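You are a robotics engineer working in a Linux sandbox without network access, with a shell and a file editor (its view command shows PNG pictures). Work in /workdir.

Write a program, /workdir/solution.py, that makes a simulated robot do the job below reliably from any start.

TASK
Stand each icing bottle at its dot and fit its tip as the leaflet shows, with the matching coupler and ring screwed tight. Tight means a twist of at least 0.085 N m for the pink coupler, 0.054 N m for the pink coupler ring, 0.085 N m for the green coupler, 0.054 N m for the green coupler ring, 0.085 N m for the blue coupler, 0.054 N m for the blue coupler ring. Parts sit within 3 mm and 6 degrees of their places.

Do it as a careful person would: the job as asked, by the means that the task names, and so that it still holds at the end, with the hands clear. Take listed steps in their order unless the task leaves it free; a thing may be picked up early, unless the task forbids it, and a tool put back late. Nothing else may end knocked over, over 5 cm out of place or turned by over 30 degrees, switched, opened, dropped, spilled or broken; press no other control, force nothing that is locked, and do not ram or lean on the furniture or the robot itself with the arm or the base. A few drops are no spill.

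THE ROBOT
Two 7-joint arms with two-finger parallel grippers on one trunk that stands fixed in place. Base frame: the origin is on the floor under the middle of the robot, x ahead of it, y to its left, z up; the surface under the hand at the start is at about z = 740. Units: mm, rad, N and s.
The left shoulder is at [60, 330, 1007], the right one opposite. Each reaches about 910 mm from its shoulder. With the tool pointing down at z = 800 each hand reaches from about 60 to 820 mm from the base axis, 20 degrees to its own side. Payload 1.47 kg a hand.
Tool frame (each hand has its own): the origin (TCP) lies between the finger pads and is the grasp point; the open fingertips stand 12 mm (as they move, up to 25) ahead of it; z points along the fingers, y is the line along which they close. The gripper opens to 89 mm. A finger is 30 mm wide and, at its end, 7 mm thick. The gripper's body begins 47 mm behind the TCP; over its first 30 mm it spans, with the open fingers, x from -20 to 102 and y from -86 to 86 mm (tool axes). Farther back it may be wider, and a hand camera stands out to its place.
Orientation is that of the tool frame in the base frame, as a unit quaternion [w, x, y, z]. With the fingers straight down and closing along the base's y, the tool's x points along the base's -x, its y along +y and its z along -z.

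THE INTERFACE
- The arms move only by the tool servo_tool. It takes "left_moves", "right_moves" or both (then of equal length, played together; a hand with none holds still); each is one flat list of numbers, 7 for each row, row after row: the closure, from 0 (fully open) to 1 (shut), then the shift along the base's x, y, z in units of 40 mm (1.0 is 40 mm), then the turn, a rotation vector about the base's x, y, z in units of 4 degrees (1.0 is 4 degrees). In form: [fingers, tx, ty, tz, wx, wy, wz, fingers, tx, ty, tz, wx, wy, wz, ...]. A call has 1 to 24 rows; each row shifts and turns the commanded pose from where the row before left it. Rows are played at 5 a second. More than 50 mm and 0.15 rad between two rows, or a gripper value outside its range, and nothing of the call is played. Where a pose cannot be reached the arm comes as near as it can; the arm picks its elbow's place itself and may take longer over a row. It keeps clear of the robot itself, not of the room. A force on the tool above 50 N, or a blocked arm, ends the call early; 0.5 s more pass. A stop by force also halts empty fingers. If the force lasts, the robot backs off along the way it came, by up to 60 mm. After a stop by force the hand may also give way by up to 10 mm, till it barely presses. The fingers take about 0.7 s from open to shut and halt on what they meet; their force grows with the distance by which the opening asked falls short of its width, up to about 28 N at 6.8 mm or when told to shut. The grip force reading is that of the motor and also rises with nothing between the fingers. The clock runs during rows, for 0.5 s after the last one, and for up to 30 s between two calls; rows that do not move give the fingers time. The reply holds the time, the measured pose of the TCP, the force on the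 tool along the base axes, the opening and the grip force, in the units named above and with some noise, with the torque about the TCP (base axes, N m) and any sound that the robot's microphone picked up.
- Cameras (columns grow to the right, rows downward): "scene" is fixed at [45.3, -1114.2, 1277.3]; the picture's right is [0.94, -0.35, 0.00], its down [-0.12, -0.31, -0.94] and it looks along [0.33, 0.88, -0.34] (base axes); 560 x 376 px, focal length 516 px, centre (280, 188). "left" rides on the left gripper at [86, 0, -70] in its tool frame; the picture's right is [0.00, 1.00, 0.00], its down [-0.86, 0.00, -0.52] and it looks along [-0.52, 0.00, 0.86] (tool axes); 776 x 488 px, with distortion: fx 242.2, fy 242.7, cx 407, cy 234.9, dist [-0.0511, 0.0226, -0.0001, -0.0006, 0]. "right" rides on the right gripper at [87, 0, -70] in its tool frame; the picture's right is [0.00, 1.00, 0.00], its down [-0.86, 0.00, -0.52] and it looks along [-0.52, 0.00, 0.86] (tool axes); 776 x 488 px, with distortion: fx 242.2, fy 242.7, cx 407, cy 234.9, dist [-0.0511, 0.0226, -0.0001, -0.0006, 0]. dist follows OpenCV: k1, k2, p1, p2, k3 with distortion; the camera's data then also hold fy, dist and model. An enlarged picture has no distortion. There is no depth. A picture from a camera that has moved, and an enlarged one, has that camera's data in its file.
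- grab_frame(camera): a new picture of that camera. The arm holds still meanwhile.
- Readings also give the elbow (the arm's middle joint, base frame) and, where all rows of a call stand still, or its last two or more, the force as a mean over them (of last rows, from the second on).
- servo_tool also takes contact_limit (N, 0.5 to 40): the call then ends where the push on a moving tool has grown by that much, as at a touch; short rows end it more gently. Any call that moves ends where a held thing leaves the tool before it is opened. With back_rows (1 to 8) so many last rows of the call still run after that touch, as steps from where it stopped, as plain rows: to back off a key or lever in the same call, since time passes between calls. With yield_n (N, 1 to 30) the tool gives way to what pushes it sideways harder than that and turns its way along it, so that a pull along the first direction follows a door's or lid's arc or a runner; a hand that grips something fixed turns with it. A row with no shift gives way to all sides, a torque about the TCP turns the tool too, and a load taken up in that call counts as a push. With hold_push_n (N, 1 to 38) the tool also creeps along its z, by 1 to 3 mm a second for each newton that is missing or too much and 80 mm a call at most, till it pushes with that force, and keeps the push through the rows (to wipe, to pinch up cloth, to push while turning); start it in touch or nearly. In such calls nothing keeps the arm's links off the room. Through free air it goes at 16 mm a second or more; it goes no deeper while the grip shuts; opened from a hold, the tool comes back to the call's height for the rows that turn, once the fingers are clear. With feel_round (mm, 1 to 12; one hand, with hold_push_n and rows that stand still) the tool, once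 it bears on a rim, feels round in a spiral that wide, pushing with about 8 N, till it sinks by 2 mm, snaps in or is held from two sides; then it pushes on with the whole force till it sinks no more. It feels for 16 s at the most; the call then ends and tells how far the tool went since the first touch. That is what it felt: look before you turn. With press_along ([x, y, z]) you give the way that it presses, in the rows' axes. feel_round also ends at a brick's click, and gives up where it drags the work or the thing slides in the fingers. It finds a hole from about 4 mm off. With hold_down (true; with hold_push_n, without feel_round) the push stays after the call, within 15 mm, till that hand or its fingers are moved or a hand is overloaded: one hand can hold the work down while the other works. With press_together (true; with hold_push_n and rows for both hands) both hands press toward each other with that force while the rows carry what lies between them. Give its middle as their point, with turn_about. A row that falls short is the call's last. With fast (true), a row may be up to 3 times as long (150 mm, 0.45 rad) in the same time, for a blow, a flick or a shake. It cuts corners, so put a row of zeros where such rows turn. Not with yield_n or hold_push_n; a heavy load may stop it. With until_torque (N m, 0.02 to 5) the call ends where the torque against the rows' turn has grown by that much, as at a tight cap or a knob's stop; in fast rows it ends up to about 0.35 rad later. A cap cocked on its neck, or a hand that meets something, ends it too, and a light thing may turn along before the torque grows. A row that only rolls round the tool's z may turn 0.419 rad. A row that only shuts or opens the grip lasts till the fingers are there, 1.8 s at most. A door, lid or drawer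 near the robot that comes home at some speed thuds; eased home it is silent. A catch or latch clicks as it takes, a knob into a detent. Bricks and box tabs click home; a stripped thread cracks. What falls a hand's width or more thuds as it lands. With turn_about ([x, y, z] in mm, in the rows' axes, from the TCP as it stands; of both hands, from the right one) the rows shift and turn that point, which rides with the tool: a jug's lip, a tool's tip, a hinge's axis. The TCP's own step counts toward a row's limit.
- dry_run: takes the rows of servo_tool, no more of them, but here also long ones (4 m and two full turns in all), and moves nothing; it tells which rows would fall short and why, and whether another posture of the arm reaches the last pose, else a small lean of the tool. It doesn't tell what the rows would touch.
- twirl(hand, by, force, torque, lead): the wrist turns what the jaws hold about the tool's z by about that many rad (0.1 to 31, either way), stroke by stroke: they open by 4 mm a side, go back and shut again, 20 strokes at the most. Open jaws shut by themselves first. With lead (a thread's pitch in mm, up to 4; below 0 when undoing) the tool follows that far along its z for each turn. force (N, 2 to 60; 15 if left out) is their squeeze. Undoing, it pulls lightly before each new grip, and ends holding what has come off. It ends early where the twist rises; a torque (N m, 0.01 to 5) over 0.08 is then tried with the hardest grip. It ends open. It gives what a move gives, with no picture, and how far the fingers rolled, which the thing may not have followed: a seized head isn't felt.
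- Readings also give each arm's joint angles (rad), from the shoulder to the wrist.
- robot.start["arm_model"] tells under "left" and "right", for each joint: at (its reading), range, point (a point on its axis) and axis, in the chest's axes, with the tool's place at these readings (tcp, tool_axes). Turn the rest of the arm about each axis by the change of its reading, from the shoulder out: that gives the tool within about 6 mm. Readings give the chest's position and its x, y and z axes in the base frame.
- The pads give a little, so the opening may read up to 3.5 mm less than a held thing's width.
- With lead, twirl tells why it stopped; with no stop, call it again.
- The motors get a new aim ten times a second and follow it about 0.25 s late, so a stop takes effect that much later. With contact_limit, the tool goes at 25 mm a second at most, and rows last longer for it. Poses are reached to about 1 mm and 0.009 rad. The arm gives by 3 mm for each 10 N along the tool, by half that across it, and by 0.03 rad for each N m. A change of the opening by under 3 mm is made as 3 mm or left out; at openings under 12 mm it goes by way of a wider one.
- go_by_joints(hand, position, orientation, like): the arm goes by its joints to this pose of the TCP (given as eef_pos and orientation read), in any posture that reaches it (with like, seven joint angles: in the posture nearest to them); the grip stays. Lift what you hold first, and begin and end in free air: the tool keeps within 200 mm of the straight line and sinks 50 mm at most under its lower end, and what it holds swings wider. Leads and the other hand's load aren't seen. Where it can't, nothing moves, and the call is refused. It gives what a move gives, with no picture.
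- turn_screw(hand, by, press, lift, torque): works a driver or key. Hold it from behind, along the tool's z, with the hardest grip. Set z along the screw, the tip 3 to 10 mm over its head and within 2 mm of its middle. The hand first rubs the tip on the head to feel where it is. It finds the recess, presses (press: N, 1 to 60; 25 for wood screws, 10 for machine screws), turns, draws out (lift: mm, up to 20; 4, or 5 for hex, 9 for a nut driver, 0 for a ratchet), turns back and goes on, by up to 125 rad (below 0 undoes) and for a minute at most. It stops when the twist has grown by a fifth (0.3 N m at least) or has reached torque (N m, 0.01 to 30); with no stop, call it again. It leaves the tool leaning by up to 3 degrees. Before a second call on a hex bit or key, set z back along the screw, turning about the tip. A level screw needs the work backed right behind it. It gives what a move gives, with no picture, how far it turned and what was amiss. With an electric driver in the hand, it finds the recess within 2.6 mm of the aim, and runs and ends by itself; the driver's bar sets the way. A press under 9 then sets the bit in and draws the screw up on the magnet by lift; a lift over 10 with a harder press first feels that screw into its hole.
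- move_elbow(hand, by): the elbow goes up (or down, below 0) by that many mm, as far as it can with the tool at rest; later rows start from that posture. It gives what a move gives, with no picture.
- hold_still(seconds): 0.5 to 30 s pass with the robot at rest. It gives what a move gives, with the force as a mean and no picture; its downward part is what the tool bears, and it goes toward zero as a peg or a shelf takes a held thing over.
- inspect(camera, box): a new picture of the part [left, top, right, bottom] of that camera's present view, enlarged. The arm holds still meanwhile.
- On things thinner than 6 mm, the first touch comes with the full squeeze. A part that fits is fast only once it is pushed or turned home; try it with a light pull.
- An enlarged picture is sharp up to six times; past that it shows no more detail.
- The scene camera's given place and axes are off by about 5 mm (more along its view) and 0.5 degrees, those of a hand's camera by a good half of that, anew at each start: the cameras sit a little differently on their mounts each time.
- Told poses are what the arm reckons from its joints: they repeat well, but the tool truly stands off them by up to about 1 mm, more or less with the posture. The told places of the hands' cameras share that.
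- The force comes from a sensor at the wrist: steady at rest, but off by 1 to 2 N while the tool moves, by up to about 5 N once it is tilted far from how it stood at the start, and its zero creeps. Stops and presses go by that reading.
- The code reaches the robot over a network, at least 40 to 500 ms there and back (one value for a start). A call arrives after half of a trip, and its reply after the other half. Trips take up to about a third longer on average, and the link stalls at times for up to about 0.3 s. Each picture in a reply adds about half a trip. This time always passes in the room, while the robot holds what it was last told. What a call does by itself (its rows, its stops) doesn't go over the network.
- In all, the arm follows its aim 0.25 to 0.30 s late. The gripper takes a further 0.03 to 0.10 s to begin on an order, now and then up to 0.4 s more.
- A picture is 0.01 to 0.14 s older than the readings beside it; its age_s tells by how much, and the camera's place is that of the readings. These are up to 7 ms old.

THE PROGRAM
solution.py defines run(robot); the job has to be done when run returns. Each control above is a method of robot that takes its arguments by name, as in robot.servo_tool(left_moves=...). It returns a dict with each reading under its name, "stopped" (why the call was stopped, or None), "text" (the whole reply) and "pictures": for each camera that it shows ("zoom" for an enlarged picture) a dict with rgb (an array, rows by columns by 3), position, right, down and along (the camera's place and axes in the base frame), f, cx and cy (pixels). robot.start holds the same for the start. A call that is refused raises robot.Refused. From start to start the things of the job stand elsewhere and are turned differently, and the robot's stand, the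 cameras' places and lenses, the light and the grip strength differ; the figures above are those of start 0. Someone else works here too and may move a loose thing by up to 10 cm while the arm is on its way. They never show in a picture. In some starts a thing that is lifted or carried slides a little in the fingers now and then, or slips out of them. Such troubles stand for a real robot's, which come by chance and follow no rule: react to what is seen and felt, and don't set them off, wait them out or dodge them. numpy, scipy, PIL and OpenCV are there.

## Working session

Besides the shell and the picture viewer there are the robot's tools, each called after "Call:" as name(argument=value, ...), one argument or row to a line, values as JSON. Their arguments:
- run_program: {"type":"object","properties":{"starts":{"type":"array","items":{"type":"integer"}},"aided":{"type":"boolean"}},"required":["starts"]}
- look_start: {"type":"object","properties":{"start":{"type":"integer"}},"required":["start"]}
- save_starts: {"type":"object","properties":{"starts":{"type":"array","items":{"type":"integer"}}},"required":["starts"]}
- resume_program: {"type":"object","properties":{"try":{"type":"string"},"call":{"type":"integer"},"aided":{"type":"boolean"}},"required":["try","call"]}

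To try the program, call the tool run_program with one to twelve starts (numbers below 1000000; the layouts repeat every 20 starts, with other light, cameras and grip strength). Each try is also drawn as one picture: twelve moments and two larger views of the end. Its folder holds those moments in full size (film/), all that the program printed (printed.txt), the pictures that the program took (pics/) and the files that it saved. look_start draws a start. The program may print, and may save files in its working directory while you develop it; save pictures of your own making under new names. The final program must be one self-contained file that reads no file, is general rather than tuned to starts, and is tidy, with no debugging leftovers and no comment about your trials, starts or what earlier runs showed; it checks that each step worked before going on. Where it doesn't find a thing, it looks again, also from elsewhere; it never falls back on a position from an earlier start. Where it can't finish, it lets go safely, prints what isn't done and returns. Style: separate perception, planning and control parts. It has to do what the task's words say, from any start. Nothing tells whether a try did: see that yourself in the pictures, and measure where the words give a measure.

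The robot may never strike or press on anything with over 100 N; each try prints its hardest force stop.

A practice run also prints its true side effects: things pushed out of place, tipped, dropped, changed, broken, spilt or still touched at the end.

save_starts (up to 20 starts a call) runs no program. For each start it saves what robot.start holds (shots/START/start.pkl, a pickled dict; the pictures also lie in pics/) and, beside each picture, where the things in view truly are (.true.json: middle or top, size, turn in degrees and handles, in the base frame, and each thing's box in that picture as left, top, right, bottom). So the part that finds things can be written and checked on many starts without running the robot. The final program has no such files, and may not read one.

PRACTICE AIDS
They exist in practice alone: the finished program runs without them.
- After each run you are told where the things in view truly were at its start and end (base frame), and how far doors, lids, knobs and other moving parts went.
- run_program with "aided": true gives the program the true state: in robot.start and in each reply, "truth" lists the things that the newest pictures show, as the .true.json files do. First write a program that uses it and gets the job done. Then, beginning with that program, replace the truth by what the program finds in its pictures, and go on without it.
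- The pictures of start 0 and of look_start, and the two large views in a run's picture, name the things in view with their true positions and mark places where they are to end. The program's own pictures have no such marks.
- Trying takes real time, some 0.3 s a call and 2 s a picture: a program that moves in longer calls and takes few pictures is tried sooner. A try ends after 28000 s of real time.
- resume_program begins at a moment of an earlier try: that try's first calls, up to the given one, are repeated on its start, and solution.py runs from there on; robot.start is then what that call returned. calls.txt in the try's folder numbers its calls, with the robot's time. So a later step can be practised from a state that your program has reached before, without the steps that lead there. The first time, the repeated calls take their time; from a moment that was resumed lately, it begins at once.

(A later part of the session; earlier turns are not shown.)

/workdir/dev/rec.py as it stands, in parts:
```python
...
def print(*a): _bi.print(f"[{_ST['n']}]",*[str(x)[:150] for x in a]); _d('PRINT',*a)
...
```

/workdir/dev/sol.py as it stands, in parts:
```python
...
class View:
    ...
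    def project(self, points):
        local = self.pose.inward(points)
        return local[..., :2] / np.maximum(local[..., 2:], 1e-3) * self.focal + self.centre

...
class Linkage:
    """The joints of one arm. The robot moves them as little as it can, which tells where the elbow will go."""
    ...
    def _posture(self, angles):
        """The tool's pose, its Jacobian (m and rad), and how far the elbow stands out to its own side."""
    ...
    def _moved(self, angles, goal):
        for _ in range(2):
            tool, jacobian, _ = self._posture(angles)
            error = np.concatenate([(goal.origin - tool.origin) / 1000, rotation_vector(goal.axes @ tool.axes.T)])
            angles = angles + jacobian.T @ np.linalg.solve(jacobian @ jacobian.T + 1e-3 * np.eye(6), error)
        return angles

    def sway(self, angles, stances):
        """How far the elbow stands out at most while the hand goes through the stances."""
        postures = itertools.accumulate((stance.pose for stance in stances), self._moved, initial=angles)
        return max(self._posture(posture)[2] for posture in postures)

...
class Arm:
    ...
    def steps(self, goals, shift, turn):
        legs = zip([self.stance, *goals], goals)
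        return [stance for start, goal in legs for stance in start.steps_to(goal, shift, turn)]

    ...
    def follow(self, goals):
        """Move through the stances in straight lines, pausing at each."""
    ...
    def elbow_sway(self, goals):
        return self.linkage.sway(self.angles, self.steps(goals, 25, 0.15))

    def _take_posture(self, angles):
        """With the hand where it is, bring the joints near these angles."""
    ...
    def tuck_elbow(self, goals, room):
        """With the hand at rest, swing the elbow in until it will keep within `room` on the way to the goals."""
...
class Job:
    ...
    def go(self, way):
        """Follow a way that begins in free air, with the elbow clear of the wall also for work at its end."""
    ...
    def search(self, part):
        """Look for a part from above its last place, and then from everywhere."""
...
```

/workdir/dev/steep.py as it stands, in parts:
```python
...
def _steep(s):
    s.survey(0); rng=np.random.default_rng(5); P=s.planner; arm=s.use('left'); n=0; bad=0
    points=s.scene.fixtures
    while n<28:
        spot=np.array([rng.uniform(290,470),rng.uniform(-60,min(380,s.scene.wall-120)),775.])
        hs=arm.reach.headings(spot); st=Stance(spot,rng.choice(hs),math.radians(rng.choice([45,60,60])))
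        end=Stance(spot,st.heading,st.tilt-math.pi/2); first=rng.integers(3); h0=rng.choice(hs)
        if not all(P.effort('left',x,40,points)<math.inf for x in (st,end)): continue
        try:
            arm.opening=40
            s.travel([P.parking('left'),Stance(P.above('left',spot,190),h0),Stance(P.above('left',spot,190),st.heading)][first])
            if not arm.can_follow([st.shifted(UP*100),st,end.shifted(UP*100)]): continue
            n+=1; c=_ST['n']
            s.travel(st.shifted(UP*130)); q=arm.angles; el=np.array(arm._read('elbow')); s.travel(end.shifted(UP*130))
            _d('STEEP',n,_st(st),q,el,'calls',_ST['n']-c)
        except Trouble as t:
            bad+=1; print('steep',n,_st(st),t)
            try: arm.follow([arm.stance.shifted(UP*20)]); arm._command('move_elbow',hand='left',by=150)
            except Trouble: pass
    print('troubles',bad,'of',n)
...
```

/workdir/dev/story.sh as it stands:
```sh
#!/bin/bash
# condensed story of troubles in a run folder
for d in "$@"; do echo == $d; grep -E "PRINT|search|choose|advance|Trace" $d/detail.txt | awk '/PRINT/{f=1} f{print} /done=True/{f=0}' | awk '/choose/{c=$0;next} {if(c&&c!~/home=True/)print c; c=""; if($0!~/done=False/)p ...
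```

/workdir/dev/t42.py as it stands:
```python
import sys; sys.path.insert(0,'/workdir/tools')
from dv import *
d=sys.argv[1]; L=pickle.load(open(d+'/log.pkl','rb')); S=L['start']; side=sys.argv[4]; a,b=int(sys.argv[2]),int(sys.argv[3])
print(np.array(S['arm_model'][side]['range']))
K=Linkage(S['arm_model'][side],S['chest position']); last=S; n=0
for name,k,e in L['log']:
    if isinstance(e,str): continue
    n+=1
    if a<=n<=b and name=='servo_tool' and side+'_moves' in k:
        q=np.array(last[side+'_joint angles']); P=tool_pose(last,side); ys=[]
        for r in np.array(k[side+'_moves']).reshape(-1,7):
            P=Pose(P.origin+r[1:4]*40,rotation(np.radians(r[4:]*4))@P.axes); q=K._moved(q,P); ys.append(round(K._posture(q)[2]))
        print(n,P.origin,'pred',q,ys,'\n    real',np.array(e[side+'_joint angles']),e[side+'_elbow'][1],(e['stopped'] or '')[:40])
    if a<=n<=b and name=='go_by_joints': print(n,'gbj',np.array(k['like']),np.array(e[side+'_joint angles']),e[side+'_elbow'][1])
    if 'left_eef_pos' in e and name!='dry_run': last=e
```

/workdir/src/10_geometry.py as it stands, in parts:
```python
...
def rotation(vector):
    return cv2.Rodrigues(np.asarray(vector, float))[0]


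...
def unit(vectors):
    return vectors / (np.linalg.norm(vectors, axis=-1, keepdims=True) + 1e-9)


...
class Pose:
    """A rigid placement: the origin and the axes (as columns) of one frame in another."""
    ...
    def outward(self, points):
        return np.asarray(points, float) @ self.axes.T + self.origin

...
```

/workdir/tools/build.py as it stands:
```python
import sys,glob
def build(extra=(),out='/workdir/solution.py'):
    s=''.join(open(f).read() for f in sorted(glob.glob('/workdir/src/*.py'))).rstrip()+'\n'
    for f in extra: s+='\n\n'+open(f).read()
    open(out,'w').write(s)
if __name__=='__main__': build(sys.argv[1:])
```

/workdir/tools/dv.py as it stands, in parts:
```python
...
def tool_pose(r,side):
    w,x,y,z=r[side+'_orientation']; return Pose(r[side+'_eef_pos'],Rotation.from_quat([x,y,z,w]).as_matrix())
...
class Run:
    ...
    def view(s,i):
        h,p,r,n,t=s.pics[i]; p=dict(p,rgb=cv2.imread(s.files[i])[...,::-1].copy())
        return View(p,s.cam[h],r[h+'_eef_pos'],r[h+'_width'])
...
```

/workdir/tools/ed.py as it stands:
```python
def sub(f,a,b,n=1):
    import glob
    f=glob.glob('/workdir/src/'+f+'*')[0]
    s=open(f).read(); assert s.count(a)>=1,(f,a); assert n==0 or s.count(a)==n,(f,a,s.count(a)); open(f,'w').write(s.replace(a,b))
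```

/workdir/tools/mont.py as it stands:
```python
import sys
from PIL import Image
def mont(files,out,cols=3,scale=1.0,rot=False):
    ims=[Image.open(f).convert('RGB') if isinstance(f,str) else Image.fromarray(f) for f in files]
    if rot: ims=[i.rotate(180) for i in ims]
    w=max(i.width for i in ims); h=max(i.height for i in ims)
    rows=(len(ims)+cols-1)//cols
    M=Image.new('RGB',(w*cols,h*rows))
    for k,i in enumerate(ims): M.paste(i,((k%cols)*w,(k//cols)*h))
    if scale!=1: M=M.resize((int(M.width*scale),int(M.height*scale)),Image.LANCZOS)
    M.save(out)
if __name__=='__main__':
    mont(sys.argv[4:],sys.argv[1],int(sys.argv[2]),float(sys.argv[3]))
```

```bash
cd /workdir && cat > dev/t63.py <<'E'
import sys; sys.path.insert(0,'/workdir/tools')
from dv import *
def joints(K,angles):
    link,points=Pose(),[]
    for point,axis,angle in zip(K.points,K.axes,angles-K.zero):
        points.append(link.outward(point)); turn=rotation(axis*angle); link=link@Pose(point-turn@point,turn)
    return np.array(points)
def sag(K,q):
    p=joints(K,q); line=unit(p[5]-p[1]); r=p[3]-p[1]; r=r-line*(r@line)
    return np.linalg.norm(r)*math.hypot(*line[:2])-r[2], p[3]
rows=[]
for f in sorted(sum((glob.glob(g+'/log.pkl') for g in sys.argv[1:]),[])):
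    L=pickle.load(open(f,'rb')); S=L['start']; last=S; n=0
    K={s:Linkage(S['arm_model'][s],S['chest position']) for s in ('left','right')}
    for name,k,e in L['log']:
        if isinstance(e,str): continue
        n+=1
        for side in K:
            if name=='servo_tool' and side+'_moves' in k:
                R=np.array(k[side+'_moves']).reshape(-1,7)
                if np.abs(R[:,1:]).sum()<2 or (e['stopped'] and 'blocked' not in e['stopped']): continue
                q=np.array(last[side+'_joint angles']); P=tool_pose(last,side); ss=[]; qs=[]
                for r in R:
                    if not np.abs(r[1:]).sum(): continue
                    P=Pose(P.origin+r[1:4]*40,rotation(np.radians(r[4:]*4))@P.axes); q=K[side]._moved(q,P); s,el=sag(K[side],q); ss.append(s); qs.append(q)
                dev=np.linalg.norm(el-e[side+'_elbow']); rows.append((side,max(ss),dev))
                if side=='left' and (dev>30 or e['stopped']): print(f[5:17],n,np.round(P.origin),round(math.degrees(math.pi-P.lean)),'sag %.0f->%.0f max %.0f'%(ss[0],ss[-1],max(ss)),np.round(el),np.round(e[side+'_elbow']),np.round(q,1),np.round(np.abs(qs).max(0),1),'B' if e['stopped'] else '')
        if 'left_eef_pos' in e and name!='dry_run': last=e
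for side in ('left','right'):
    A=np.array([r[1:] for r in rows if r[0]==side])
    print(side,[(lo,int(((A[:,0]>=lo)&(A[:,0]<hi)).sum()),int(((A[:,0]>=lo)&(A[:,0]<hi)&(A[:,1]>30)).sum())) for lo,hi in zip((0,20,40,60,80,100,130,160),(20,40,60,80,100,130,160,999))])
E
python dev/t63.py 'runs/037*'; python dev/t63.py 'runs/03[124]*'
```

```text
037_start574 51 [361. 147. 905.] 60 sag 15->27 max 27 [ 184.  440. 1254.] [ 129.  374. 1293.] [-1.   0.5  1.2  2.2  0.4  1.4 -2.3] [1.3 0.5 1.4 2.5 1.  1.5 2.5] B
037_start574 56 [391.  56. 905.] 60 sag 185->415 max 457 [-39. 118. 822.] [ -77.  118. 1165.] [-0.9 -2.3  1.1  2.1  1.1  1.7  0.9] [1.4 2.3 1.2 2.6 1.3 1.7 0.9] 
037_start574 71 [413. 246. 956.] 15 sag 3->20 max 20 [  86.  434. 1285.] [ 105.  370. 1299.] [ 1.4 -0.4 -1.1  2.2 -0.2  1.3  0.8] [1.6 0.4 1.4 2.2 0.5 1.3 0.9] B
037_start574 124 [297. 162. 906.] 60 sag 29->262 max 289 [-69.  62. 993.] [ -56.   85. 1131.] [-0.9 -1.6  1.5  2.1  0.5  1.9  1.6] [0.9 1.6 1.5 2.7 0.7 1.9 1.6] 
037_start574 128 [293. 173. 906.] 60 sag 71->180 max 180 [-155.  152. 1110.] [-118.  172. 1186.] [-0.5 -1.2  1.6  2.4  0.2  1.4  1.7] [0.5 1.2 1.6 2.5 0.6 1.4 1.7] 
037_start574 143 [381. -16. 904.] 60 sag 0->141 max 141 [-126.  133. 1129.] [ 135.  226. 1276.] [-0.6 -1.1  1.7  2.3  0.1  0.8  1.6] [0.6 1.1 1.7 2.6 0.3 1.  1.6] 
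037_start574 195 [383. -32. 904.] 60 sag 0->116 max 116 [-108.  133. 1153.] [ -35.  363. 1287.] [-0.7 -1.   1.7  2.2 -0.1  0.8  1.7] [0.7 1.  1.7 2.7 0.1 1.1 1.7] B
037_start574 225 [292.  19. 905.] 30 sag 1->19 max 19 [  -2.  216. 1275.] [ -30.  200. 1259.] [-0.7 -0.4  1.7  2.2 -0.   1.2 -1. ] [0.7 0.4 1.7 2.6 1.2 1.2 2.3] 
037_start587 52 [388.  60. 905.] 60 sag 18->43 max 43 [ -19.  152. 1232.] [ 217.  253. 1248.] [-0.9 -0.6  1.9  2.2 -0.4  1.1  2.1] [0.9 0.8 1.9 2.8 0.9 1.3 2.4] 
037_start587 68 [391.  47. 905.] 60 sag 0->177 max 177 [-141.  131. 1101.] [ -81.  159. 1205.] [-0.6 -1.2  1.6  2.4  0.3  0.8  1.5] [0.6 1.2 1.6 2.9 0.3 1.2 1.5] 
037_start587 80 [459.  86. 905.] 60 sag 87->251 max 251 [-50.  54. 987.] [ -40.   66. 1100.] [-1.  -1.6  1.5  2.   0.6  1.3  1.3] [1.1 1.6 1.5 2.2 0.9 1.3 1.3] 
037_start587 127 [296. 173. 905.] 60 sag 30->311 max 354 [-55.  63. 941.] [ -55.   82. 1124.] [-1.  -1.8  1.4  2.1  0.6  2.   1.5] [1.1 1.8 1.4 2.8 0.8 2.  1.5] 
037_start587 131 [292. 184. 905.] 60 sag 71->182 max 182 [-154.  150. 1108.] [-120.  170. 1182.] [-0.5 -1.2  1.5  2.5  0.3  1.4  1.7] [0.5 1.2 1.5 2.5 0.6 1.4 1.7] 
037_start587 152 [381. -13. 903.] 60 sag 0->216 max 216 [-151.  124. 1046.] [ 139.  228. 1275.] [-0.6 -1.4  1.6  2.2  0.5  0.8  1.3] [0.6 1.4 1.6 2.6 0.6 1.  1.3] 
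left [(0, 142, 2), (20, 27, 1), (40, 17, 1), (60, 8, 0), (80, 7, 0), (100, 7, 1), (130, 5, 1), (160, 17, 8)]
right [(0, 14, 0), (20, 0, 0), (40, 0, 0), (60, 0, 0), (80, 0, 0), (100, 0, 0), (130, 0, 0), (160, 0, 0)]
031_start544 116 [540.  -1. 889.] 0 sag 2->25 max 25 [ 149.  142. 1220.] [ 264.  310. 1223.] [-1.8 -0.7  2.2  1.6  0.6  1.1  0.4] [1.8 0.7 2.2 2.6 0.6 1.1 0.7] 
032_start556 157 [ 349.  490. 1010.] 0 sag 24->4 max 24 [   4.  240. 1285.] [  20.  215. 1278.] [ 2.3  0.5 -2.8  2.4  0.2  1.3 -0.7] [2.5 0.6 2.8 2.5 0.6 1.3 0.7] 
032_start556 224 [634.  16. 888.] 0 sag 0->23 max 25 [ 227.  143. 1167.] [ 321.  306. 1148.] [ 1.   0.9 -0.8  1.2  0.6  1.3  0.2] [2.  0.9 2.  2.7 0.6 1.3 0.3] 
034_start562 31 [815. 128. 890.] 30 sag 16->0 max 16 [ 321.  271. 1139.] [ 317.  242. 1128.] [-2.9 -0.9  3.1  1.   0.5  0.8 -0.9] [2.9 0.9 3.1 2.4 0.5 1.  1.9] 
034_start574 431 [372.  -5. 835.] 60 sag 16->211 max 211 [-172.  145. 1035.] [ -35.  363. 1287.] [-0.5 -1.4  1.8  2.4  0.7  0.5  1.1] [0.5 1.4 1.8 2.8 0.8 1.2 1.1] B
034_start574 441 [373.  -4. 836.] 60 sag 0->131 max 131 [-130.  141. 1136.] [ -94.  146. 1183.] [-0.6 -1.1  1.8  2.5 -0.1  0.4  1.7] [0.6 1.1 1.8 2.9 0.1 1.1 1.7] 
034_start576 195 [408. 131. 931.] 36 sag 8->8 max 11 [ -39.  320. 1288.] [ -67.  283. 1272.] [ 3.3  0.5 -2.6  2.8 -0.5  0.4  1.2] [3.3 0.5 2.6 2.8 1.1 0.5 1.9] 
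034_start576 196 [388. 251. 957.] 24 sag 18->3 max 18 [-106.  344. 1253.] [-122.  268. 1234.] [ 3.3  0.8 -3.   2.8 -0.   0.7  0.4] [3.3 0.8 3.  2.9 0.1 0.7 0.8] 
034_start576 197 [368. 370. 984.] 12 sag 20->3 max 20 [ -92.  263. 1253.] [ -67.  191. 1237.] [ 2.8  0.8 -3.   2.7  0.2  1.  -0.3] [2.9 0.9 3.  2.8 0.3 1.  0.3] 
034_start580 501 [307. 426. 968.] 0 sag 32->40 max 40 [-120.  423. 1225.] [-119.  466. 1202.] [-2.8  0.9  2.6  2.6 -0.4  1.3 -0.5] [2.8 0.9 2.7 2.8 0.4 1.3 0.6] 
034_start587 291 [356. 246. 845.] 60 sag 169->323 max 323 [-160.  139.  946.] [-118.  134. 1143.] [-0.5 -1.7  1.8  2.6  0.9  1.1  1.2] [1.  1.7 1.8 2.7 1.1 1.2 1.2] 
034_start587 312 [354. 241. 856.] 51 sag 1->214 max 214 [-127.  109. 1077.] [  65.  476. 1267.] [-0.7 -1.3  1.6  2.6  0.6  1.   1.4] [0.7 1.3 1.6 3.1 0.8 1.  1.4] B
034_start587 335 [347. 264. 811.] 30 sag 27->0 max 27 [  36.  319. 1303.] [  42.  278. 1300.] [ 3.   0.3 -3.   2.9  0.9  0.7  0.9] [3.  0.5 3.  2.9 0.9 1.3 2.5] 
left [(0, 866, 4), (20, 57, 5), (40, 17, 0), (60, 16, 0), (80, 7, 0), (100, 4, 0), (130, 9, 1), (160, 10, 3)]
right [(0, 1226, 0), (20, 52, 2), (40, 41, 0), (60, 24, 0), (80, 20, 1), (100, 8, 0), (130, 0, 0), (160, 2, 1)]
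```

```bash
cd /workdir && python dev/t42.py runs/037_start574 42 51 left | tail -n +8; python dev/t42.py runs/037_start574 63 71 left | tail -n +8;  python dev/t42.py runs/037_start574 63 63 left | head -8
```

```text
42 [299.71 101.01 905.  ] pred [ 0.17 -0.88  0.94  2.9   0.43  0.59 -2.45] [323, 323, 323] 
    real [ 0.17 -0.88  0.94  2.89  0.42  0.59 -2.44] 323.0 
43 [360.33 146.65 929.7 ] pred [-0.81 -0.98  1.11  2.44  0.86  1.39 -0.46] [305, 289, 273, 259, 245, 233, 222, 212, 203, 195, 188, 182, 177, 172, 168, 163, 159, 155, 150, 146, 141, 136, 131, 131] 
    real [-0.81 -0.99  1.11  2.44  0.86  1.4  -0.46] 129.9 
44 [359.5 147.  930.7] pred [-0.81 -0.99  1.11  2.43  0.86  1.4  -0.46] [130] 
    real [-0.81 -0.99  1.11  2.43  0.86  1.4  -0.46] 129.9 
46 gbj [-1.02 -1.35  1.1   2.4   1.07  1.71 -0.65] [-0.97 -1.27  1.11  2.41  1.03  1.63 -0.6 ] 78.1
47 [359.86 146.87 924.05] pred [-0.78 -1.26  1.04  2.63  1.21  1.43 -1.18] [84, 89, 95, 101, 107, 107, 107] 
    real [-0.79 -1.26  1.04  2.63  1.2   1.44 -1.18] 106.0 
48 [359.76 147.17 917.85] pred [-0.81 -1.01  0.96  2.71  1.32  1.43 -1.89] [111, 116, 121, 126, 132, 132, 132] 
    real [-0.81 -1.    0.96  2.71  1.32  1.42 -1.89] 134.0 
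49 [360.86 147.27 911.15] pred [-1.07 -0.49  1.08  2.53  1.13  1.5  -2.46] [142, 152, 166, 184, 207, 207, 207] 
    real [-1.06 -0.49  1.08  2.53  1.13  1.5  -2.46] 206.2 
50 gbj [-1.14 -0.56  1.13  2.52  1.17  1.57 -2.49] [-1.06 -0.49  1.08  2.53  1.13  1.5  -2.46] 206.2
51 [360.63 147.07 905.  ] pred [-1.03  0.5   1.19  2.21  0.39  1.39 -2.31] [236, 280, 361, 420, 440, 440, 440] 
    real [-1.25  0.18  1.34  2.35  0.64  1.33 -2.4 ] 374.1 stopped in row 5 (left hand): the arm wa
63 [447.6 -52.1 904.7] pred [ 0.71  0.5   0.33  1.6  -0.62  1.39 -0.85] [316, 308, 300, 292, 285, 278, 270, 262, 252, 241, 228, 213, 198, 198, 198] 
    real [ 0.71  0.5   0.33  1.61 -0.63  1.39 -0.84] 198.0 
64 [433.88 153.09 929.4 ] pred [ 0.38 -0.14  0.05  2.3   0.01  0.98  1.3 ] [199, 201, 204, 209, 214, 220, 227, 234, 241, 248, 256, 263, 270, 276, 283, 289, 295, 300, 305, 310, 314, 318, 321, 323] 
    real [ 0.37 -0.13  0.07  2.3   0.02  0.97  1.29] 322.0 
65 [435.5 152.4 928.6] pred [ 0.37 -0.13  0.07  2.3   0.02  0.97  1.29] [322, 322] 
    real [ 0.37 -0.14  0.07  2.31  0.02  0.97  1.29] 322.0 
67 [434.7 152.2 903.3] pred [ 0.48  0.12  0.45  2.35 -1.1   1.34  2.45] [322, 320, 317, 313, 308, 302, 294, 285, 273, 273, 273] 
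    real [ 0.48  0.12  0.44  2.34 -1.09  1.34  2.45] 272.0 
68 [434.7 151.9 903.6] pred [ 0.23  0.08 -0.02  2.16  0.49  1.22  0.82] [284, 293, 301, 306, 310, 313, 315, 317, 317, 316, 315, 314, 314, 314, 314] 
    real [ 0.22  0.09 -0.02  2.16  0.5   1.22  0.82] 314.0 
69 gbj [ 1.41  0.28 -1.28  2.13  0.71  1.36  0.65] [ 1.36  0.24 -1.22  2.14  0.68  1.33  0.68] 255.0
70 gbj [ 1.43  0.3  -1.31  2.13  0.73  1.37  0.64] [ 1.38  0.26 -1.25  2.13  0.69  1.34  0.67] 251.0
71 [412.62 246.   956.45] pred [ 1.36 -0.42 -1.1   2.23 -0.19  1.31  0.84] [281, 341, 406, 434, 434, 434] 
    real [ 1.45 -0.18 -1.23  2.2   0.12  1.25  0.81] 370.2 stopped in row 4 (left hand): the arm wa
[[-3.05  3.05]
 [-2.02  2.06]
 [-3.05  3.05]
 [-0.05  3.16]
 [-3.05  3.05]
 [-1.66  3.11]
 [-3.05  3.05]]
63 [447.6 -52.1 904.7] pred [ 0.71  0.5   0.33  1.6  -0.62  1.39 -0.85] [316, 308, 300, 292, 285, 278, 270, 262, 252, 241, 228, 213, 198, 198, 198] 
```

```bash
cd /workdir && cat > /tmp/e2.py <<'E'
import sys; sys.path.insert(0,'/workdir/tools')
from ed import sub
sub('40','''    """The joints of one arm. The robot moves them as little as it can, which tells where the elbow will go."""
''','''    """The joints of one arm. The robot moves them as little as it can, which tells where the elbow will go."""
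    SAG = 90.0   # an elbow that sinks farther nears the trunk, and the robot then swings it out by itself
''')
sub('40','''        """The tool's pose, its Jacobian (m and rad), and how far the elbow stands out to its own side."""''',
'''        """The tool's pose, its Jacobian (m and rad), and the places of the joints."""''')
sub('40','''        jacobian = np.hstack([np.cross(axes, tool.origin - points) / 1000, axes]).T
        return tool, jacobian, points[3][1] * np.sign(points[0][1])
''','''        return tool, np.hstack([np.cross(axes, tool.origin - points) / 1000, axes]).T, points

    def _elbow(self, angles):
        """How far the elbow stands out to its own side, and how far it is below its highest place."""
        shoulder, elbow, wrist = self._posture(angles)[2][1:6:2]
        line = unit(wrist - shoulder)
        off = np.cross(line, np.cross(elbow - shoulder, line))
        return elbow[1] * np.sign(shoulder[1]), np.linalg.norm(off) * math.hypot(*line[:2]) - off[2]
''')
sub('40','''    def sway(self, angles, stances):
        """How far the elbow stands out at most while the hand goes through the stances."""
        postures = itertools.accumulate((stance.pose for stance in stances), self._moved, initial=angles)
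        return max(self._posture(posture)[2] for posture in postures)

    def tucked(self, angles):
        """Joint angles for the same pose of the tool with the elbow a little farther in."""
        tool, jacobian, _ = self._posture(angles)
        idle = 0.15 * np.linalg.svd(jacobian)[2][-1]
        return self._moved(min(angles + idle, angles - idle, key=lambda posture: self._posture(posture)[2]), tool)
''','''    def strain(self, angles, stances, room):
        """Above zero if the elbow sags, or stands out by more than `room`, as the hand goes through the stances."""
        postures = itertools.accumulate((stance.pose for stance in stances), self._moved, initial=angles)
        return max(max(out - room, (sag - self.SAG) / 8) for out, sag in map(self._elbow, postures))

    def _swung(self, angles, way):
        """Joint angles for the same pose of the tool with the elbow a little farther in (-1) or out (1)."""
        tool, jacobian, _ = self._posture(angles)
        idle = 0.15 * np.linalg.svd(jacobian)[2][-1]
        return self._moved(max(angles + idle, angles - idle, key=lambda near: way * self._elbow(near)[0]), tool)

    def eased(self, angles, stances, room):
        """The nearest posture for the same pose in and near which there is no strain; failing that, the best."""
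        options = [(self.strain(angles, stances, room), angles)]
        ends = {-1: options[0], 1: options[0]}
        for way in (-1, 1) * 15:
            if options[-1][0] < -3:
                break
            before, posture = ends[way][0], self._swung(ends[way][1], way)
            ends[way] = self.strain(posture, stances, room), posture
            options.append((max(before, ends[way][0]), posture))
        return min(options, key=lambda option: option[0])[1]
''')
sub('50','''    def elbow_sway(self, goals):
        return self.linkage.sway(self.angles, self.steps(goals, 25, 0.15))
''','''    def strained(self, goals, room):
        return self.linkage.strain(self.angles, self.steps(goals, 25, 0.15), room) > 0
''')
sub('50','''    def tuck_elbow(self, goals, room):
        """With the hand at rest, swing the elbow in until it will keep within `room` on the way to the goals."""
        stances, postures = self.steps(goals, 25, 0.15), [self.angles]
        sways = [self.linkage.sway(postures[0], stances)]
        while sways[-1] > room and len(postures) < 15:
            postures.append(self.linkage.tucked(postures[-1]))
            sways.append(self.linkage.sway(postures[-1], stances))
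        if np.argmin(sways) > 0:
            self._take_posture(postures[np.argmin(sways)])
''','''    def swing_elbow(self, goals, room):
        """With the hand at rest, swing the elbow so that it will not be strained on the way to the goals."""
        posture = self.linkage.eased(self.angles, self.steps(goals, 25, 0.15), room)
        if np.any(posture != self.angles):
            self._take_posture(posture)
''')
sub('60','''        if arm.elbow_sway(way + work) > room:
            arm.follow(way[:1])
            way = way[1:]
            arm.tuck_elbow(way + work, room - 5)
        if arm.elbow_sway(way + work) > room:   # the way across has to be taken in stages
            for stop in arm.steps(way[:-1], 150, 0.7):
                arm.tuck_elbow([stop], room - 5)
                arm.follow([stop])
            way = way[-1:]
            arm.tuck_elbow(way + work, room - 5)
        arm.follow(way)
''','''        if arm.strained(way + work, room):
            arm.follow(way[:1])
            way = way[1:]
            arm.swing_elbow(way + work, room)
        if arm.strained(way + work, room):
            arm.follow_in_stages(way[:-1], room)
            way = way[-1:]
            arm.swing_elbow(way + work, room)
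        arm.follow(way)
''')
sub('50','''    def look(self, points=None):''','''    def follow_in_stages(self, goals, room):
        """Move through free air in stages, with a swing of the elbow before those that need one."""
        stops = self.steps(goals, 150, 0.7)
        while stops:
            self.swing_elbow(stops[:1], room)
            shorter = self.steps(stops[:1], 55, 0.25)
            if len(shorter) > 1 and self.strained(stops[:1], room):
                stops[:1] = shorter
            else:
                self.follow([stops.pop(0)])

    def look(self, points=None):''')
E
python /tmp/e2.py && grep -n "sway\|tuck" src/*.py; awk 'length>120' src/*.py; python tools/build.py dev/rec.py dev/steep.py && cat > /tmp/a.py <<'E'
import sys; sys.path.insert(0,'/workdir/tools')
from dv import *
L=pickle.load(open('runs/037_start574/log.pkl','rb')); S=L['start']; K=Linkage(S['arm_model']['left'],S['chest position'])
last=S;n=0
for name,k,e in L['log']:
    if isinstance(e,str): continue
    n+=1
    if n in (51,71,195,56,143):
        q=np.array(last['left_joint angles']); P=tool_pose(last,'left'); st=[]
        class X: pass
        for r in np.array(k['left_moves']).reshape(-1,7):
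            P=Pose(P.origin+r[1:4]*40,rotation(np.radians(r[4:]*4))@P.axes); x=X(); x.pose=P; st.append(x)
        t=time.time(); p=K.eased(q,st,345); print(n,len(st),K.strain(q,st,345),K.strain(p,st,345),q,p,K._elbow(q),K._elbow(p),time.time()-t)
    if 'left_eef_pos' in e and name!='dry_run': last=e
E
python /tmp/a.py
```

```text
51 7 95.49438150408969 -4.776469128874901 [-1.06 -0.49  1.08  2.53  1.13  1.5  -2.46] [-1.21 -0.65  1.17  2.52  1.21  1.65 -2.51] (np.float64(206.18984135511403), np.float64(27.300206728513416)) (np.float64(162.4878049132796), np.float64(51.788246969000795)) 0.030102252960205078
56 13 45.91934156709341 5.455112008347594 [-1.53 -1.21  0.91  2.3   0.85  1.76 -0.89] [-0.17 -0.51  0.11  2.39  0.05  1.26 -0.08] (np.float64(65.76730536254854), np.float64(157.8026822106017)) (np.float64(308.53550023487816), np.float64(0.5149348520915851)) 0.27619099617004395
71 6 89.2302986596788 -8.249676542805393 [ 1.38  0.26 -1.25  2.13  0.69  1.34  0.67] [ 1.49  0.4  -1.4   2.12  0.8   1.44  0.59] (np.float64(250.89864273344116), np.float64(7.511365735248063)) (np.float64(212.39894048589116), np.float64(19.906497455036174)) 0.025636911392211914
143 24 6.43158813390858 -7.756255646991967 [ 0.43  0.05  0.39  2.1  -0.02  0.99 -1.03] [ 0.85  0.05 -0.03  2.1   0.    0.99 -1.04] (np.float64(285.1491167835223), np.float64(0.05026881650999826)) (np.float64(281.24214105511015), np.float64(0.00027916631532320935)) 0.14277267456054688
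195 13 3.2999213359785564 3.2999213359785564 [-0.04 -0.5   0.01  2.39  0.01  1.25 -0.04] [-0.04 -0.5   0.01  2.39  0.01  1.25 -0.04] (np.float64(326.23163780411613), np.float64(0.0009841131858081553)) (np.float64(326.23163780411613), np.float64(0.0009841131858081553)) 0.26650333404541016
```

```bash
cd /workdir && cat > /tmp/e3.py <<'E'
import sys; sys.path.insert(0,'/workdir/tools')
from ed import sub
sub('40','''            ends[way] = self.strain(posture, stances, room), posture
            options.append((max(before, ends[way][0]), posture))
''','''            if way < 0 or self._elbow(posture)[0] < room - 15:
                ends[way] = self.strain(posture, stances, room), posture
                options.append((max(before, ends[way][0]), posture))
''')
E
python /tmp/e3.py; awk 'length>120' src/*.py; python tools/build.py dev/rec.py dev/steep.py
```

```text
(no output)
```

Call:
run_program(
  starts=[574,602],
  aided=true,
)

```text
start 574: the program ran to its end; ended at 559 s after 255 calls; force stops 0; side effects: none; picture: runs/038_start574/film.png
truly, at the start (base frame, mm): icing bottle stand middle [501.0, -118.0, 758.0], turned 18.0 degrees; pink icing bottle middle [689.0, 100.0, 787.0], turned 44.0 degrees; gold star tip middle [606.0, -505.0, 757.0], turned 146.0 degrees; green icing bottle middle [564.0, 150.0, 787.0], turned -18.0 degrees; copper leaf tip middle [608.0, -302.0, 757.0], turned -23.0 degrees; blue icing bottle middle [580.0, 72.0, 787.0], turned 150.0 degrees; steel round tip middle [603.0, -362.0, 757.0], turned -32.0 degrees; pink coupler middle [466.0, 66.0, 757.0], turned -154.0 degrees; pink coupler ring middle [535.0, -398.0, 746.0], turned 63.0 degrees; green coupler middle [389.0, 74.0, 757.0],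 turned -20.0 degrees; green coupler ring middle [376.0, -494.0, 746.0], turned -87.0 degrees; blue coupler middle [426.0, 215.0, 757.0], turned -94.0 degrees; blue coupler ring middle [492.0, -271.0, 746.0], turned -65.0 degrees; icing bottle leaflet middle [758.0, -216.0, 873.0], turned -90.0 degrees
truly, at the end (base frame, mm): icing bottle stand middle [501.0, -118.0, 758.0], turned 18.0 degrees; pink icing bottle middle [689.0, 100.0, 787.0], turned 44.0 degrees; gold star tip middle [606.0, -505.0, 757.0], turned 146.0 degrees; green icing bottle middle [564.0, 150.0, 787.0], turned -18.0 degrees; copper leaf tip middle [608.0, -302.0, 757.0], turned -23.0 degrees; blue icing bottle middle [580.0, 72.0, 787.0], turned 150.0 degrees; steel round tip middle [603.0, -362.0, 757.0], turned -32.0 degrees; pink coupler middle [466.0, 66.0, 757.0], turned -154.0 degrees; pink coupler ring middle [535.0, -398.0, 746.0], turned 63.0 degrees; green coupler middle [389.0, 74.0, 757.0], turned -20.0 degrees; green coupler ring middle [376.0, -494.0, 746.0], turned -87.0 degrees; blue coupler middle [426.0, 215.0, 757.0], turned -94.0 degrees; blue coupler ring middle [492.0, -271.0, 746.0], turned -65.0 degrees; letter a type middle [382.0, -835.0, 749.0], turned -5.0 degrees; letter o type middle [452.0, -825.0, 749.0], turned -70.0 degrees
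[255] troubles 0 of 28
[255] Not done: pink bottle, green bottle, blue bottle, pink coupler, green coupler, blue coupler, gold tip, copper tip, steel tip, pink ring, green ring, b
calls 255 time 559

start 602: the program ran to its end; ended at 551 s after 252 calls; force stops 0; side effects: none; picture: runs/038_start602/film.png
truly, at the start (base frame, mm): icing bottle stand middle [658.0, -124.0, 758.0], turned 86.0 degrees; pink icing bottle middle [820.0, 121.0, 787.0], turned -137.0 degrees; gold star tip middle [604.0, -521.0, 757.0], turned 136.0 degrees; green icing bottle middle [783.0, 218.0, 787.0], turned 26.0 degrees; copper leaf tip middle [705.0, -338.0, 757.0], turned -114.0 degrees; blue icing bottle middle [704.0, 97.0, 787.0], turned 33.0 degrees; steel round tip middle [646.0, -465.0, 757.0], turned -16.0 degrees; pink coupler middle [533.0, -40.0, 757.0], turned -149.0 degrees; pink coupler ring middle [516.0, -268.0, 746.0], turned 119.0 degrees; green coupler middle [452.0, 80.0, 757.0], turned 84.0 degrees; green coupler ring middle [583.0, -426.0, 746.0], turned -105.0 degrees; blue coupler middle [618.0, 104.0, 757.0], turned 159.0 degrees; blue coupler ring middle [633.0, -310.0, 746.0], turned 174.0 degrees
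truly, at the end (base frame, mm): icing bottle stand middle [658.0, -124.0, 758.0], turned 86.0 degrees; pink icing bottle middle [820.0, 121.0, 787.0], turned -137.0 degrees; gold star tip middle [604.0, -521.0, 757.0], turned 136.0 degrees; green icing bottle middle [783.0, 218.0, 787.0], turned 26.0 degrees; copper leaf tip middle [705.0, -338.0, 757.0], turned -114.0 degrees; blue icing bottle middle [704.0, 97.0, 787.0], turned 33.0 degrees; steel round tip middle [646.0, -465.0, 757.0], turned -16.0 degrees; pink coupler middle [533.0, -40.0, 757.0], turned -149.0 degrees; pink coupler ring middle [516.0, -268.0, 746.0], turned 119.0 degrees; green coupler middle [452.0, 80.0, 757.0], turned 84.0 degrees; green coupler ring middle [583.0, -426.0, 746.0], turned -105.0 degrees; blue coupler middle [618.0, 104.0, 757.0], turned 159.0 degrees; blue coupler ring middle [633.0, -310.0, 746.0], turned 174.0 degrees
[252] troubles 0 of 28
[252] Not done: pink bottle, green bottle, blue bottle, pink coupler, green coupler, blue coupler, gold tip, copper tip, steel tip, pink ring, green ring, b
calls 252 time 551
```

```bash
cd /workdir; python dev/t63.py 'runs/038*'; cat dev/lean.py; python dev/lean.py 'runs/038*'; sed -i 's/default_rng(5)/default_rng(int(s.arm.robot.start["pictures"]["scene"]["rgb"].sum()))/' dev/steep.py; grep -h "survey" runs/03[124]*/detail.txt | awk '{print $5}' | sort | uniq -c; for d in runs/03[124]*; do grep -q "wall 4[0-9][0-9]\|wall 5[0-3]" $d/detail.txt && echo -n "$d "; done; python tools/build.py dev/rec.py dev/steep.py
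```

```text
left [(0, 153, 0), (20, 53, 0), (40, 43, 0), (60, 24, 0), (80, 3, 0), (100, 0, 0), (130, 0, 0), (160, 0, 0)]
right [(0, 14, 0), (20, 0, 0), (40, 0, 0), (60, 0, 0), (80, 0, 0), (100, 0, 0), (130, 0, 0), (160, 0, 0)]
import sys,glob,pickle,re,numpy as np
for d in sorted(sum((glob.glob(a) for a in sys.argv[1:]),[])):
    try: L=pickle.load(open(d+'/log.pkl','rb'))
    except Exception: continue
    m=re.search(r'wall (\d+)',open(d+'/detail.txt').read()); wall=int(m.group(1)) if m else 0
    n=0; ev=[]; worst=(-999,0); tucks=0
    for name,k,e in L['log']:
        if isinstance(e,str): continue
        n+=1; tucks+=name in('go_by_joints','move_elbow')
        ev+=[(n,l[:60]) for l in e['text'].split('\n') if 'leant' in l or 'touch' in l and 'hand' in l]
        if 'left_elbow' in e and n>1: worst=max(worst,(round(e['left_elbow'][1]-wall),n))
    print(d[-12:],'wall',wall,'elbow-wall',worst,'tucks',tucks,ev[:3])
038_start574 wall 480 elbow-wall (-130, 105) tucks 62 []
038_start602 wall 480 elbow-wall (-129, 106) tucks 61 []
      7 480.0
      8 530.0
      1 540.0
      4 580.0
      2 630.0
     10 680.0
runs/031_start538 runs/031_start541 runs/031_start543 runs/031_start548 runs/031_start549 runs/032_start551 runs/032_start554 runs/032_start557 runs/032_start558 runs/032_start561 runs/032_start562 runs/034_start562 runs/034_start563 runs/034_start574 runs/034_start581 
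```

```bash
cd /workdir
dev/story.sh runs/034_start580 | tail -60; cat dev/t40.py
```

```text
== runs/034_start580
[41] pink bottle: stopped in row 11 (left hand): the held thing left the tool; the commanded pose is now the measured one
[51] search pink bottle [488. 171 787. ] lean 0 truth [[488, 171, 787], 0] 
[74] advance pink bottle done=True 
[90] green bottle: DEV DROP 6/4
[101] search green bottle [500 475 787. ] lean 0 truth [[501, 476, 787], 0] 
[124] advance green bottle done=True 
[139] blue bottle: DEV DROP 3/3
[151] search blue bottle [581 299 787. ] lean 0 truth [[582, 299, 787], 0] 
[173] advance blue bottle done=True 
[188] pink coupler: DEV DROP 11/2
[203] search pink coupler [537 83 793] lean 0 truth [[538, 84, 793], 0] 
[237] advance pink coupler done=True 
[276] blue coupler: DEV DROP 2/2
[290] search blue coupler [306 414. 757] lean 0 truth [[307, 414, 757], 0] 
[315] advance blue coupler done=True 
[356] copper tip: DEV DROP 2/3
[369] search copper tip [574. -85 757. ] lean 0 truth [[574, -85, 757], 0] 
[392] advance copper tip done=True 
[407] steel tip: DEV DROP 11/2
[495] search steel tip [ 514 -740 747] lean 106 truth [[432, -7, 783], 106] 
[503] choose steel tip right [ 514 -740 786] h93 t0 o0 true=False -> [ 511 -685 786] h93 t0 c13 
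[584] search steel tip [ 442 -685. 747] lean 106 truth [[432, -7, 783], 106] 
[586] choose steel tip right [ 442 -685. 786] h-133 t0 o0 true=False -> [ 405. -725 786] h-133 t0 c11 
[666] search steel tip [470 63. 783] lean 106 truth [[432, -7, 783], 106] 
[667] choose steel tip left [470 74 807] h93 t-23 o39 true=False -> [513 211 771] h74 t-23 c27 
[675] steel tip: the fingers did not close on it
[684] choose steel tip right [470 74 807] h93 t-23 o39 true=False -> [ 524 -249 771] h69 t-23 c28 
[692] steel tip: the fingers did not close on it
[700] choose steel tip right [470 74 807] h93 t-23 o39 true=False -> [ 524 -249 771] h69 t-23 c30 
[708] steel tip: the fingers did not close on it
[717] choose steel tip left [470 74 807] h93 t-23 o39 true=False -> [513 211 771] h74 t-23 c31 
[724] steel tip: the fingers did not close on it
[732] choose steel tip left [470 74 807] h93 t-23 o39 true=False -> [513 211 771] h74 t-23 c34 
[740] steel tip: the fingers did not close on it
[749] choose steel tip right [470 74 807] h93 t-23 o39 true=False -> [ 524 -249 771] h69 t-23 c36 
[757] steel tip: the fingers did not close on it
[765] choose steel tip right [470 74 807] h93 t-23 o39 true=False -> [ 524 -249 771] h69 t-23 c38 
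[773] steel tip: the fingers did not close on it
[796] pink ring: DEV DROP 5/3
[809] search pink ring [518 -88 746] lean 0 truth [[518, -89, 746], 0] 
[838] advance pink ring done=True 
[870] Not done: steel tip, blue ring
import sys; sys.path.insert(0,'/workdir/tools')
from dv import *
R=Run(sys.argv[1]); a,b=int(sys.argv[2]),int(sys.argv[3]); name=sys.argv[4]
for i,(h,p,r,n,t) in R.pics.items():
    if a<=n<=b:
        T=R.truth(i).get(name); v=R.view(i)
        print(i,n,h,'zoom' if v.focal[0]>250 else 'wide',v.hand.origin,T and (T['centre'],T['tilt'],T.get('yaw'),T.get('box')))
```

```bash
cd /workdir && python dev/t40.py runs/034_start580 405 500 "steel round tip" | cut -c1-150; awk -F'[][ ]' '$2>=407 && $2<=496' runs/034_start580/detail.txt | grep "steel" | awk '{k=$6; split($7,e,"e"); if (e[2]>best[k]) {best[k]=e[2]; line[k]=$0}} END{for(k in line) print line[k]}' | cut -c1-170 | sort -t'[' -k2 -n | head -20
```

```text
111 412 right wide [463.6  35.8 964.9] ([432.0, -7.0, 783.0], 106, 20.0, None)
112 413 right zoom [463.6  35.8 964.9] ([432.0, -7.0, 783.0], 106, 20.0, None)
113 414 right zoom [463.6  35.8 964.9] ([432.0, -7.0, 783.0], 106, 20.0, None)
114 415 right zoom [463.6  35.8 964.9] ([432.0, -7.0, 783.0], 106, 20.0, None)
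115 416 right zoom [463.6  35.8 964.9] ([432.0, -7.0, 783.0], 106, 20.0, None)
116 418 right wide [381.   12.9 960.8] ([432.0, -7.0, 783.0], 106, 20.0, None)
117 420 right wide [381.1  12.9 990.7] ([432.0, -7.0, 783.0], 106, 20.0, None)
118 423 right wide [381.3  12.5 990.8] ([432.0, -7.0, 783.0], 106, 20.0, None)
119 426 right wide [ 459.2 -230.6 1001.1] ([432.0, -7.0, 783.0], 106, 20.0, None)
120 429 right zoom [ 431.7 -681.9  840.7] ([432.0, -7.0, 783.0], 106, 20.0, None)
121 431 right zoom [ 441.5 -742.4  839.8] ([432.0, -7.0, 783.0], 106, 20.0, None)
122 434 right wide [ 479.7 -129.8  930.1] ([432.0, -7.0, 783.0], 106, 20.0, None)
123 436 right zoom [ 621.1 -118.2  840.1] ([432.0, -7.0, 783.0], 106, 20.0, None)
124 438 right wide [ 449.3 -250.   899.9] ([432.0, -7.0, 783.0], 106, 20.0, None)
125 440 right zoom [ 509.7 -726.4  840. ] ([432.0, -7.0, 783.0], 106, 20.0, None)
126 442 right zoom [ 450.7 -627.4  839.4] ([432.0, -7.0, 783.0], 106, 20.0, None)
127 444 right wide [ 478.1 -200.7  989.3] ([432.0, -7.0, 783.0], 106, 20.0, None)
128 446 right wide [ 457.8 -300.7  938.9] ([432.0, -7.0, 783.0], 106, 20.0, None)
129 449 right zoom [405.3 157.8 838.6] ([432.0, -7.0, 783.0], 106, 20.0, None)
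130 452 right zoom [ 624.  -130.9  927.4] ([432.0, -7.0, 783.0], 106, 20.0, None)
131 454 right wide [ 428.1 -220.3  897.3] ([432.0, -7.0, 783.0], 106, 20.0, None)
132 458 left wide [458.8 228.8 999.6] ([432.0, -7.0, 783.0], 106, 20.0, None)
133 460 left zoom [657.9 310.9 839.8] ([432.0, -7.0, 783.0], 106, 20.0, None)
134 462 left zoom [657.9 321.9 840. ] ([432.0, -7.0, 783.0], 106, 20.0, None)
135 464 left wide [477.5 128.2 929.9] ([432.0, -7.0, 783.0], 106, 20.0, None)
136 466 left zoom [237.9  52.  840.1] ([432.0, -7.0, 783.0], 106, 20.0, None)
137 468 left zoom [658.  309.2 840.3] ([432.0, -7.0, 783.0], 106, 20.0, None)
138 470 left zoom [658.2 322.7 840.1] ([432.0, -7.0, 783.0], 106, 20.0, None)
139 472 left wide [448.5 247.4 900.5] ([432.0, -7.0, 783.0], 106, 20.0, None)
140 475 right zoom [232.3 165.9 841.8] ([432.0, -7.0, 783.0], 106, 20.0, None)
141 477 right zoom [247.2 239.9 841.5] ([432.0, -7.0, 783.0], 106, 20.0, None)
142 481 left wide [478.7 196.9 990.6] ([432.0, -7.0, 783.0], 106, 20.0, None)
143 483 left zoom [240.4   8.  841. ] ([432.0, -7.0, 783.0], 106, 20.0, None)
144 485 left zoom [ 245.9 -198.7  840.3] ([432.0, -7.0, 783.0], 106, 20.0, None)
145 488 left wide [458.9 295.7 942. ] ([432.0, -7.0, 783.0], 106, 20.0, None)
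146 490 left wide [429.4 216.1 901.5] ([432.0, -7.0, 783.0], 106, 20.0, None)
147 493 left zoom [ 439.1 -100.   842. ] ([432.0, -7.0, 783.0], 106, 20.0, None)
148 495 left zoom [283.3  84.5 841.7] ([432.0, -7.0, 783.0], 106, 20.0, None)
```

```bash
cd /workdir && cat > /tmp/a.py <<'E'
import sys; sys.path.insert(0,'/workdir/tools')
from dv import *
R=Run('runs/034_start580'); ims=[]
for i in (116,117,118,125):
    v=R.view(i); im=np.clip(v.rgb*1.2,0,255).astype('u1')
    c=v.project(np.array([432,-7,783.]))
    if i!=125:
        x,y=c.astype(int); x0,y0=max(x-64,0),max(y-40,0)
        crop=cv2.resize(im[y0:y0+81,x0:x0+129],(776,488),interpolation=cv2.INTER_CUBIC); ims.append(crop)
    else: ims.append(cv2.resize(im,(776,488)))
mont(ims,'/workdir/view/a.png',2,0.8)
E
python /tmp/a.py
```

```text
(no output)
```

View /workdir/view/a.png

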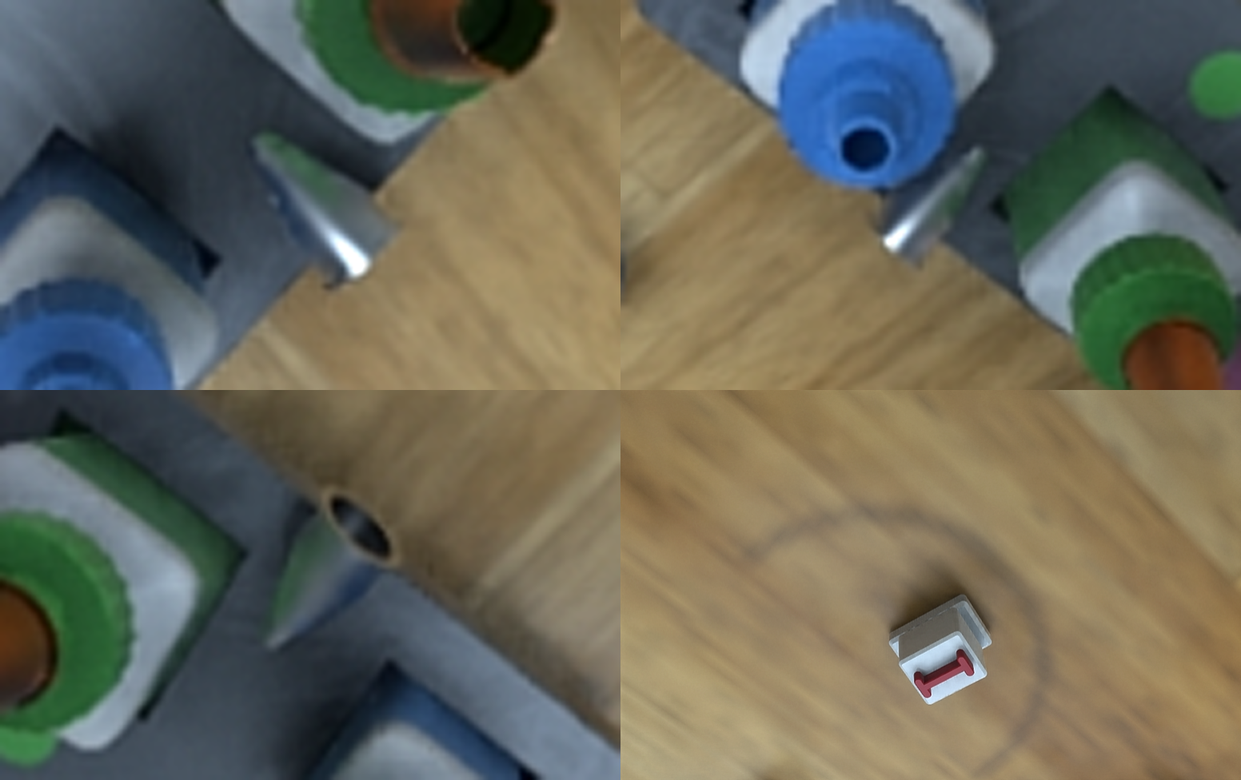

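```bash
cd /workdir && cat > /tmp/a.py <<'E'
import pickle,glob,numpy as np,re,collections
np.set_printoptions(suppress=True,precision=0)
N=0;runs=0;rows=[]
for f in sorted(glob.glob('runs/0[123]*/log.pkl')):
    try: L=pickle.load(open(f,'rb')); assert isinstance(L,dict)
    except Exception: continue
    D=open(f.replace('log.pkl','detail.txt')).read()
    if 'match_held' not in D: continue
    runs+=1; n=0; last=L['start']; T={t['name']:t for t in L['start'].get('truth') or []}
    for name,k,e in L['log']:
        if isinstance(e,str): continue
        n+=1
        for t in e.get('truth') or []: T[t['name']]=t
        if e.get('stopped') and 'left the tool' in e['stopped']:
            h='left' if 'left_moves' in k or k.get('hand')=='left' else 'right'
            m=re.search(r'\[%d \d+s\] PRINT (\w+ \w+)'%n,D)
            p=np.array(e[h+'_eef_pos']); st=T.get('icing bottle stand')
            d=np.linalg.norm(p[:2]-st['centre'][:2]) if st else -1
            rows.append((f[5:17],n,m and m.group(1),p,round(np.linalg.norm(p[:2]-last[h+'_eef_pos'][:2])),round(d),re.search(r'row (\d+)',e['stopped']).group(1) if 'row' in e['stopped'] else ''))
        if 'left_eef_pos' in e and name!='dry_run': last=e
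print(runs,len(rows))
print(collections.Counter((r[2] or ' ?').split()[1] for r in rows))
print('height',np.percentile([r[3][2]-740 for r in rows],[0,25,50,75,90,100]),'moved',np.percentile([r[4] for r in rows],[0,25,50,75,90,100]))
for r in rows:
    if r[4]>25: print(*r)
E
python /tmp/a.py
```

```text
96 35Traceback (most recent call last):
  File "/tmp/a.py", line 22, in <module>
    print(collections.Counter((r[2] or ' ?').split()[1] for r in rows))
          ~~~~~~~~~~~~~~~~~~~^^^^^^^^^^^^^^^^^^^^^^^^^^^^^^^^^^^^^^^^^
    self.update(iterable, **kwds)
    ~~~~~~~~~~~^^^^^^^^^^^^^^^^^^
    _count_elements(self, iterable)
    ~~~~~~~~~~~~~~~^^^^^^^^^^^^^^^^
  File "/tmp/a.py", line 22, in <genexpr>
    print(collections.Counter((r[2] or ' ?').split()[1] for r in rows))
                              ~~~~~~~~~~~~~~~~~~~~~~^^^
IndexError: list index out of range
```

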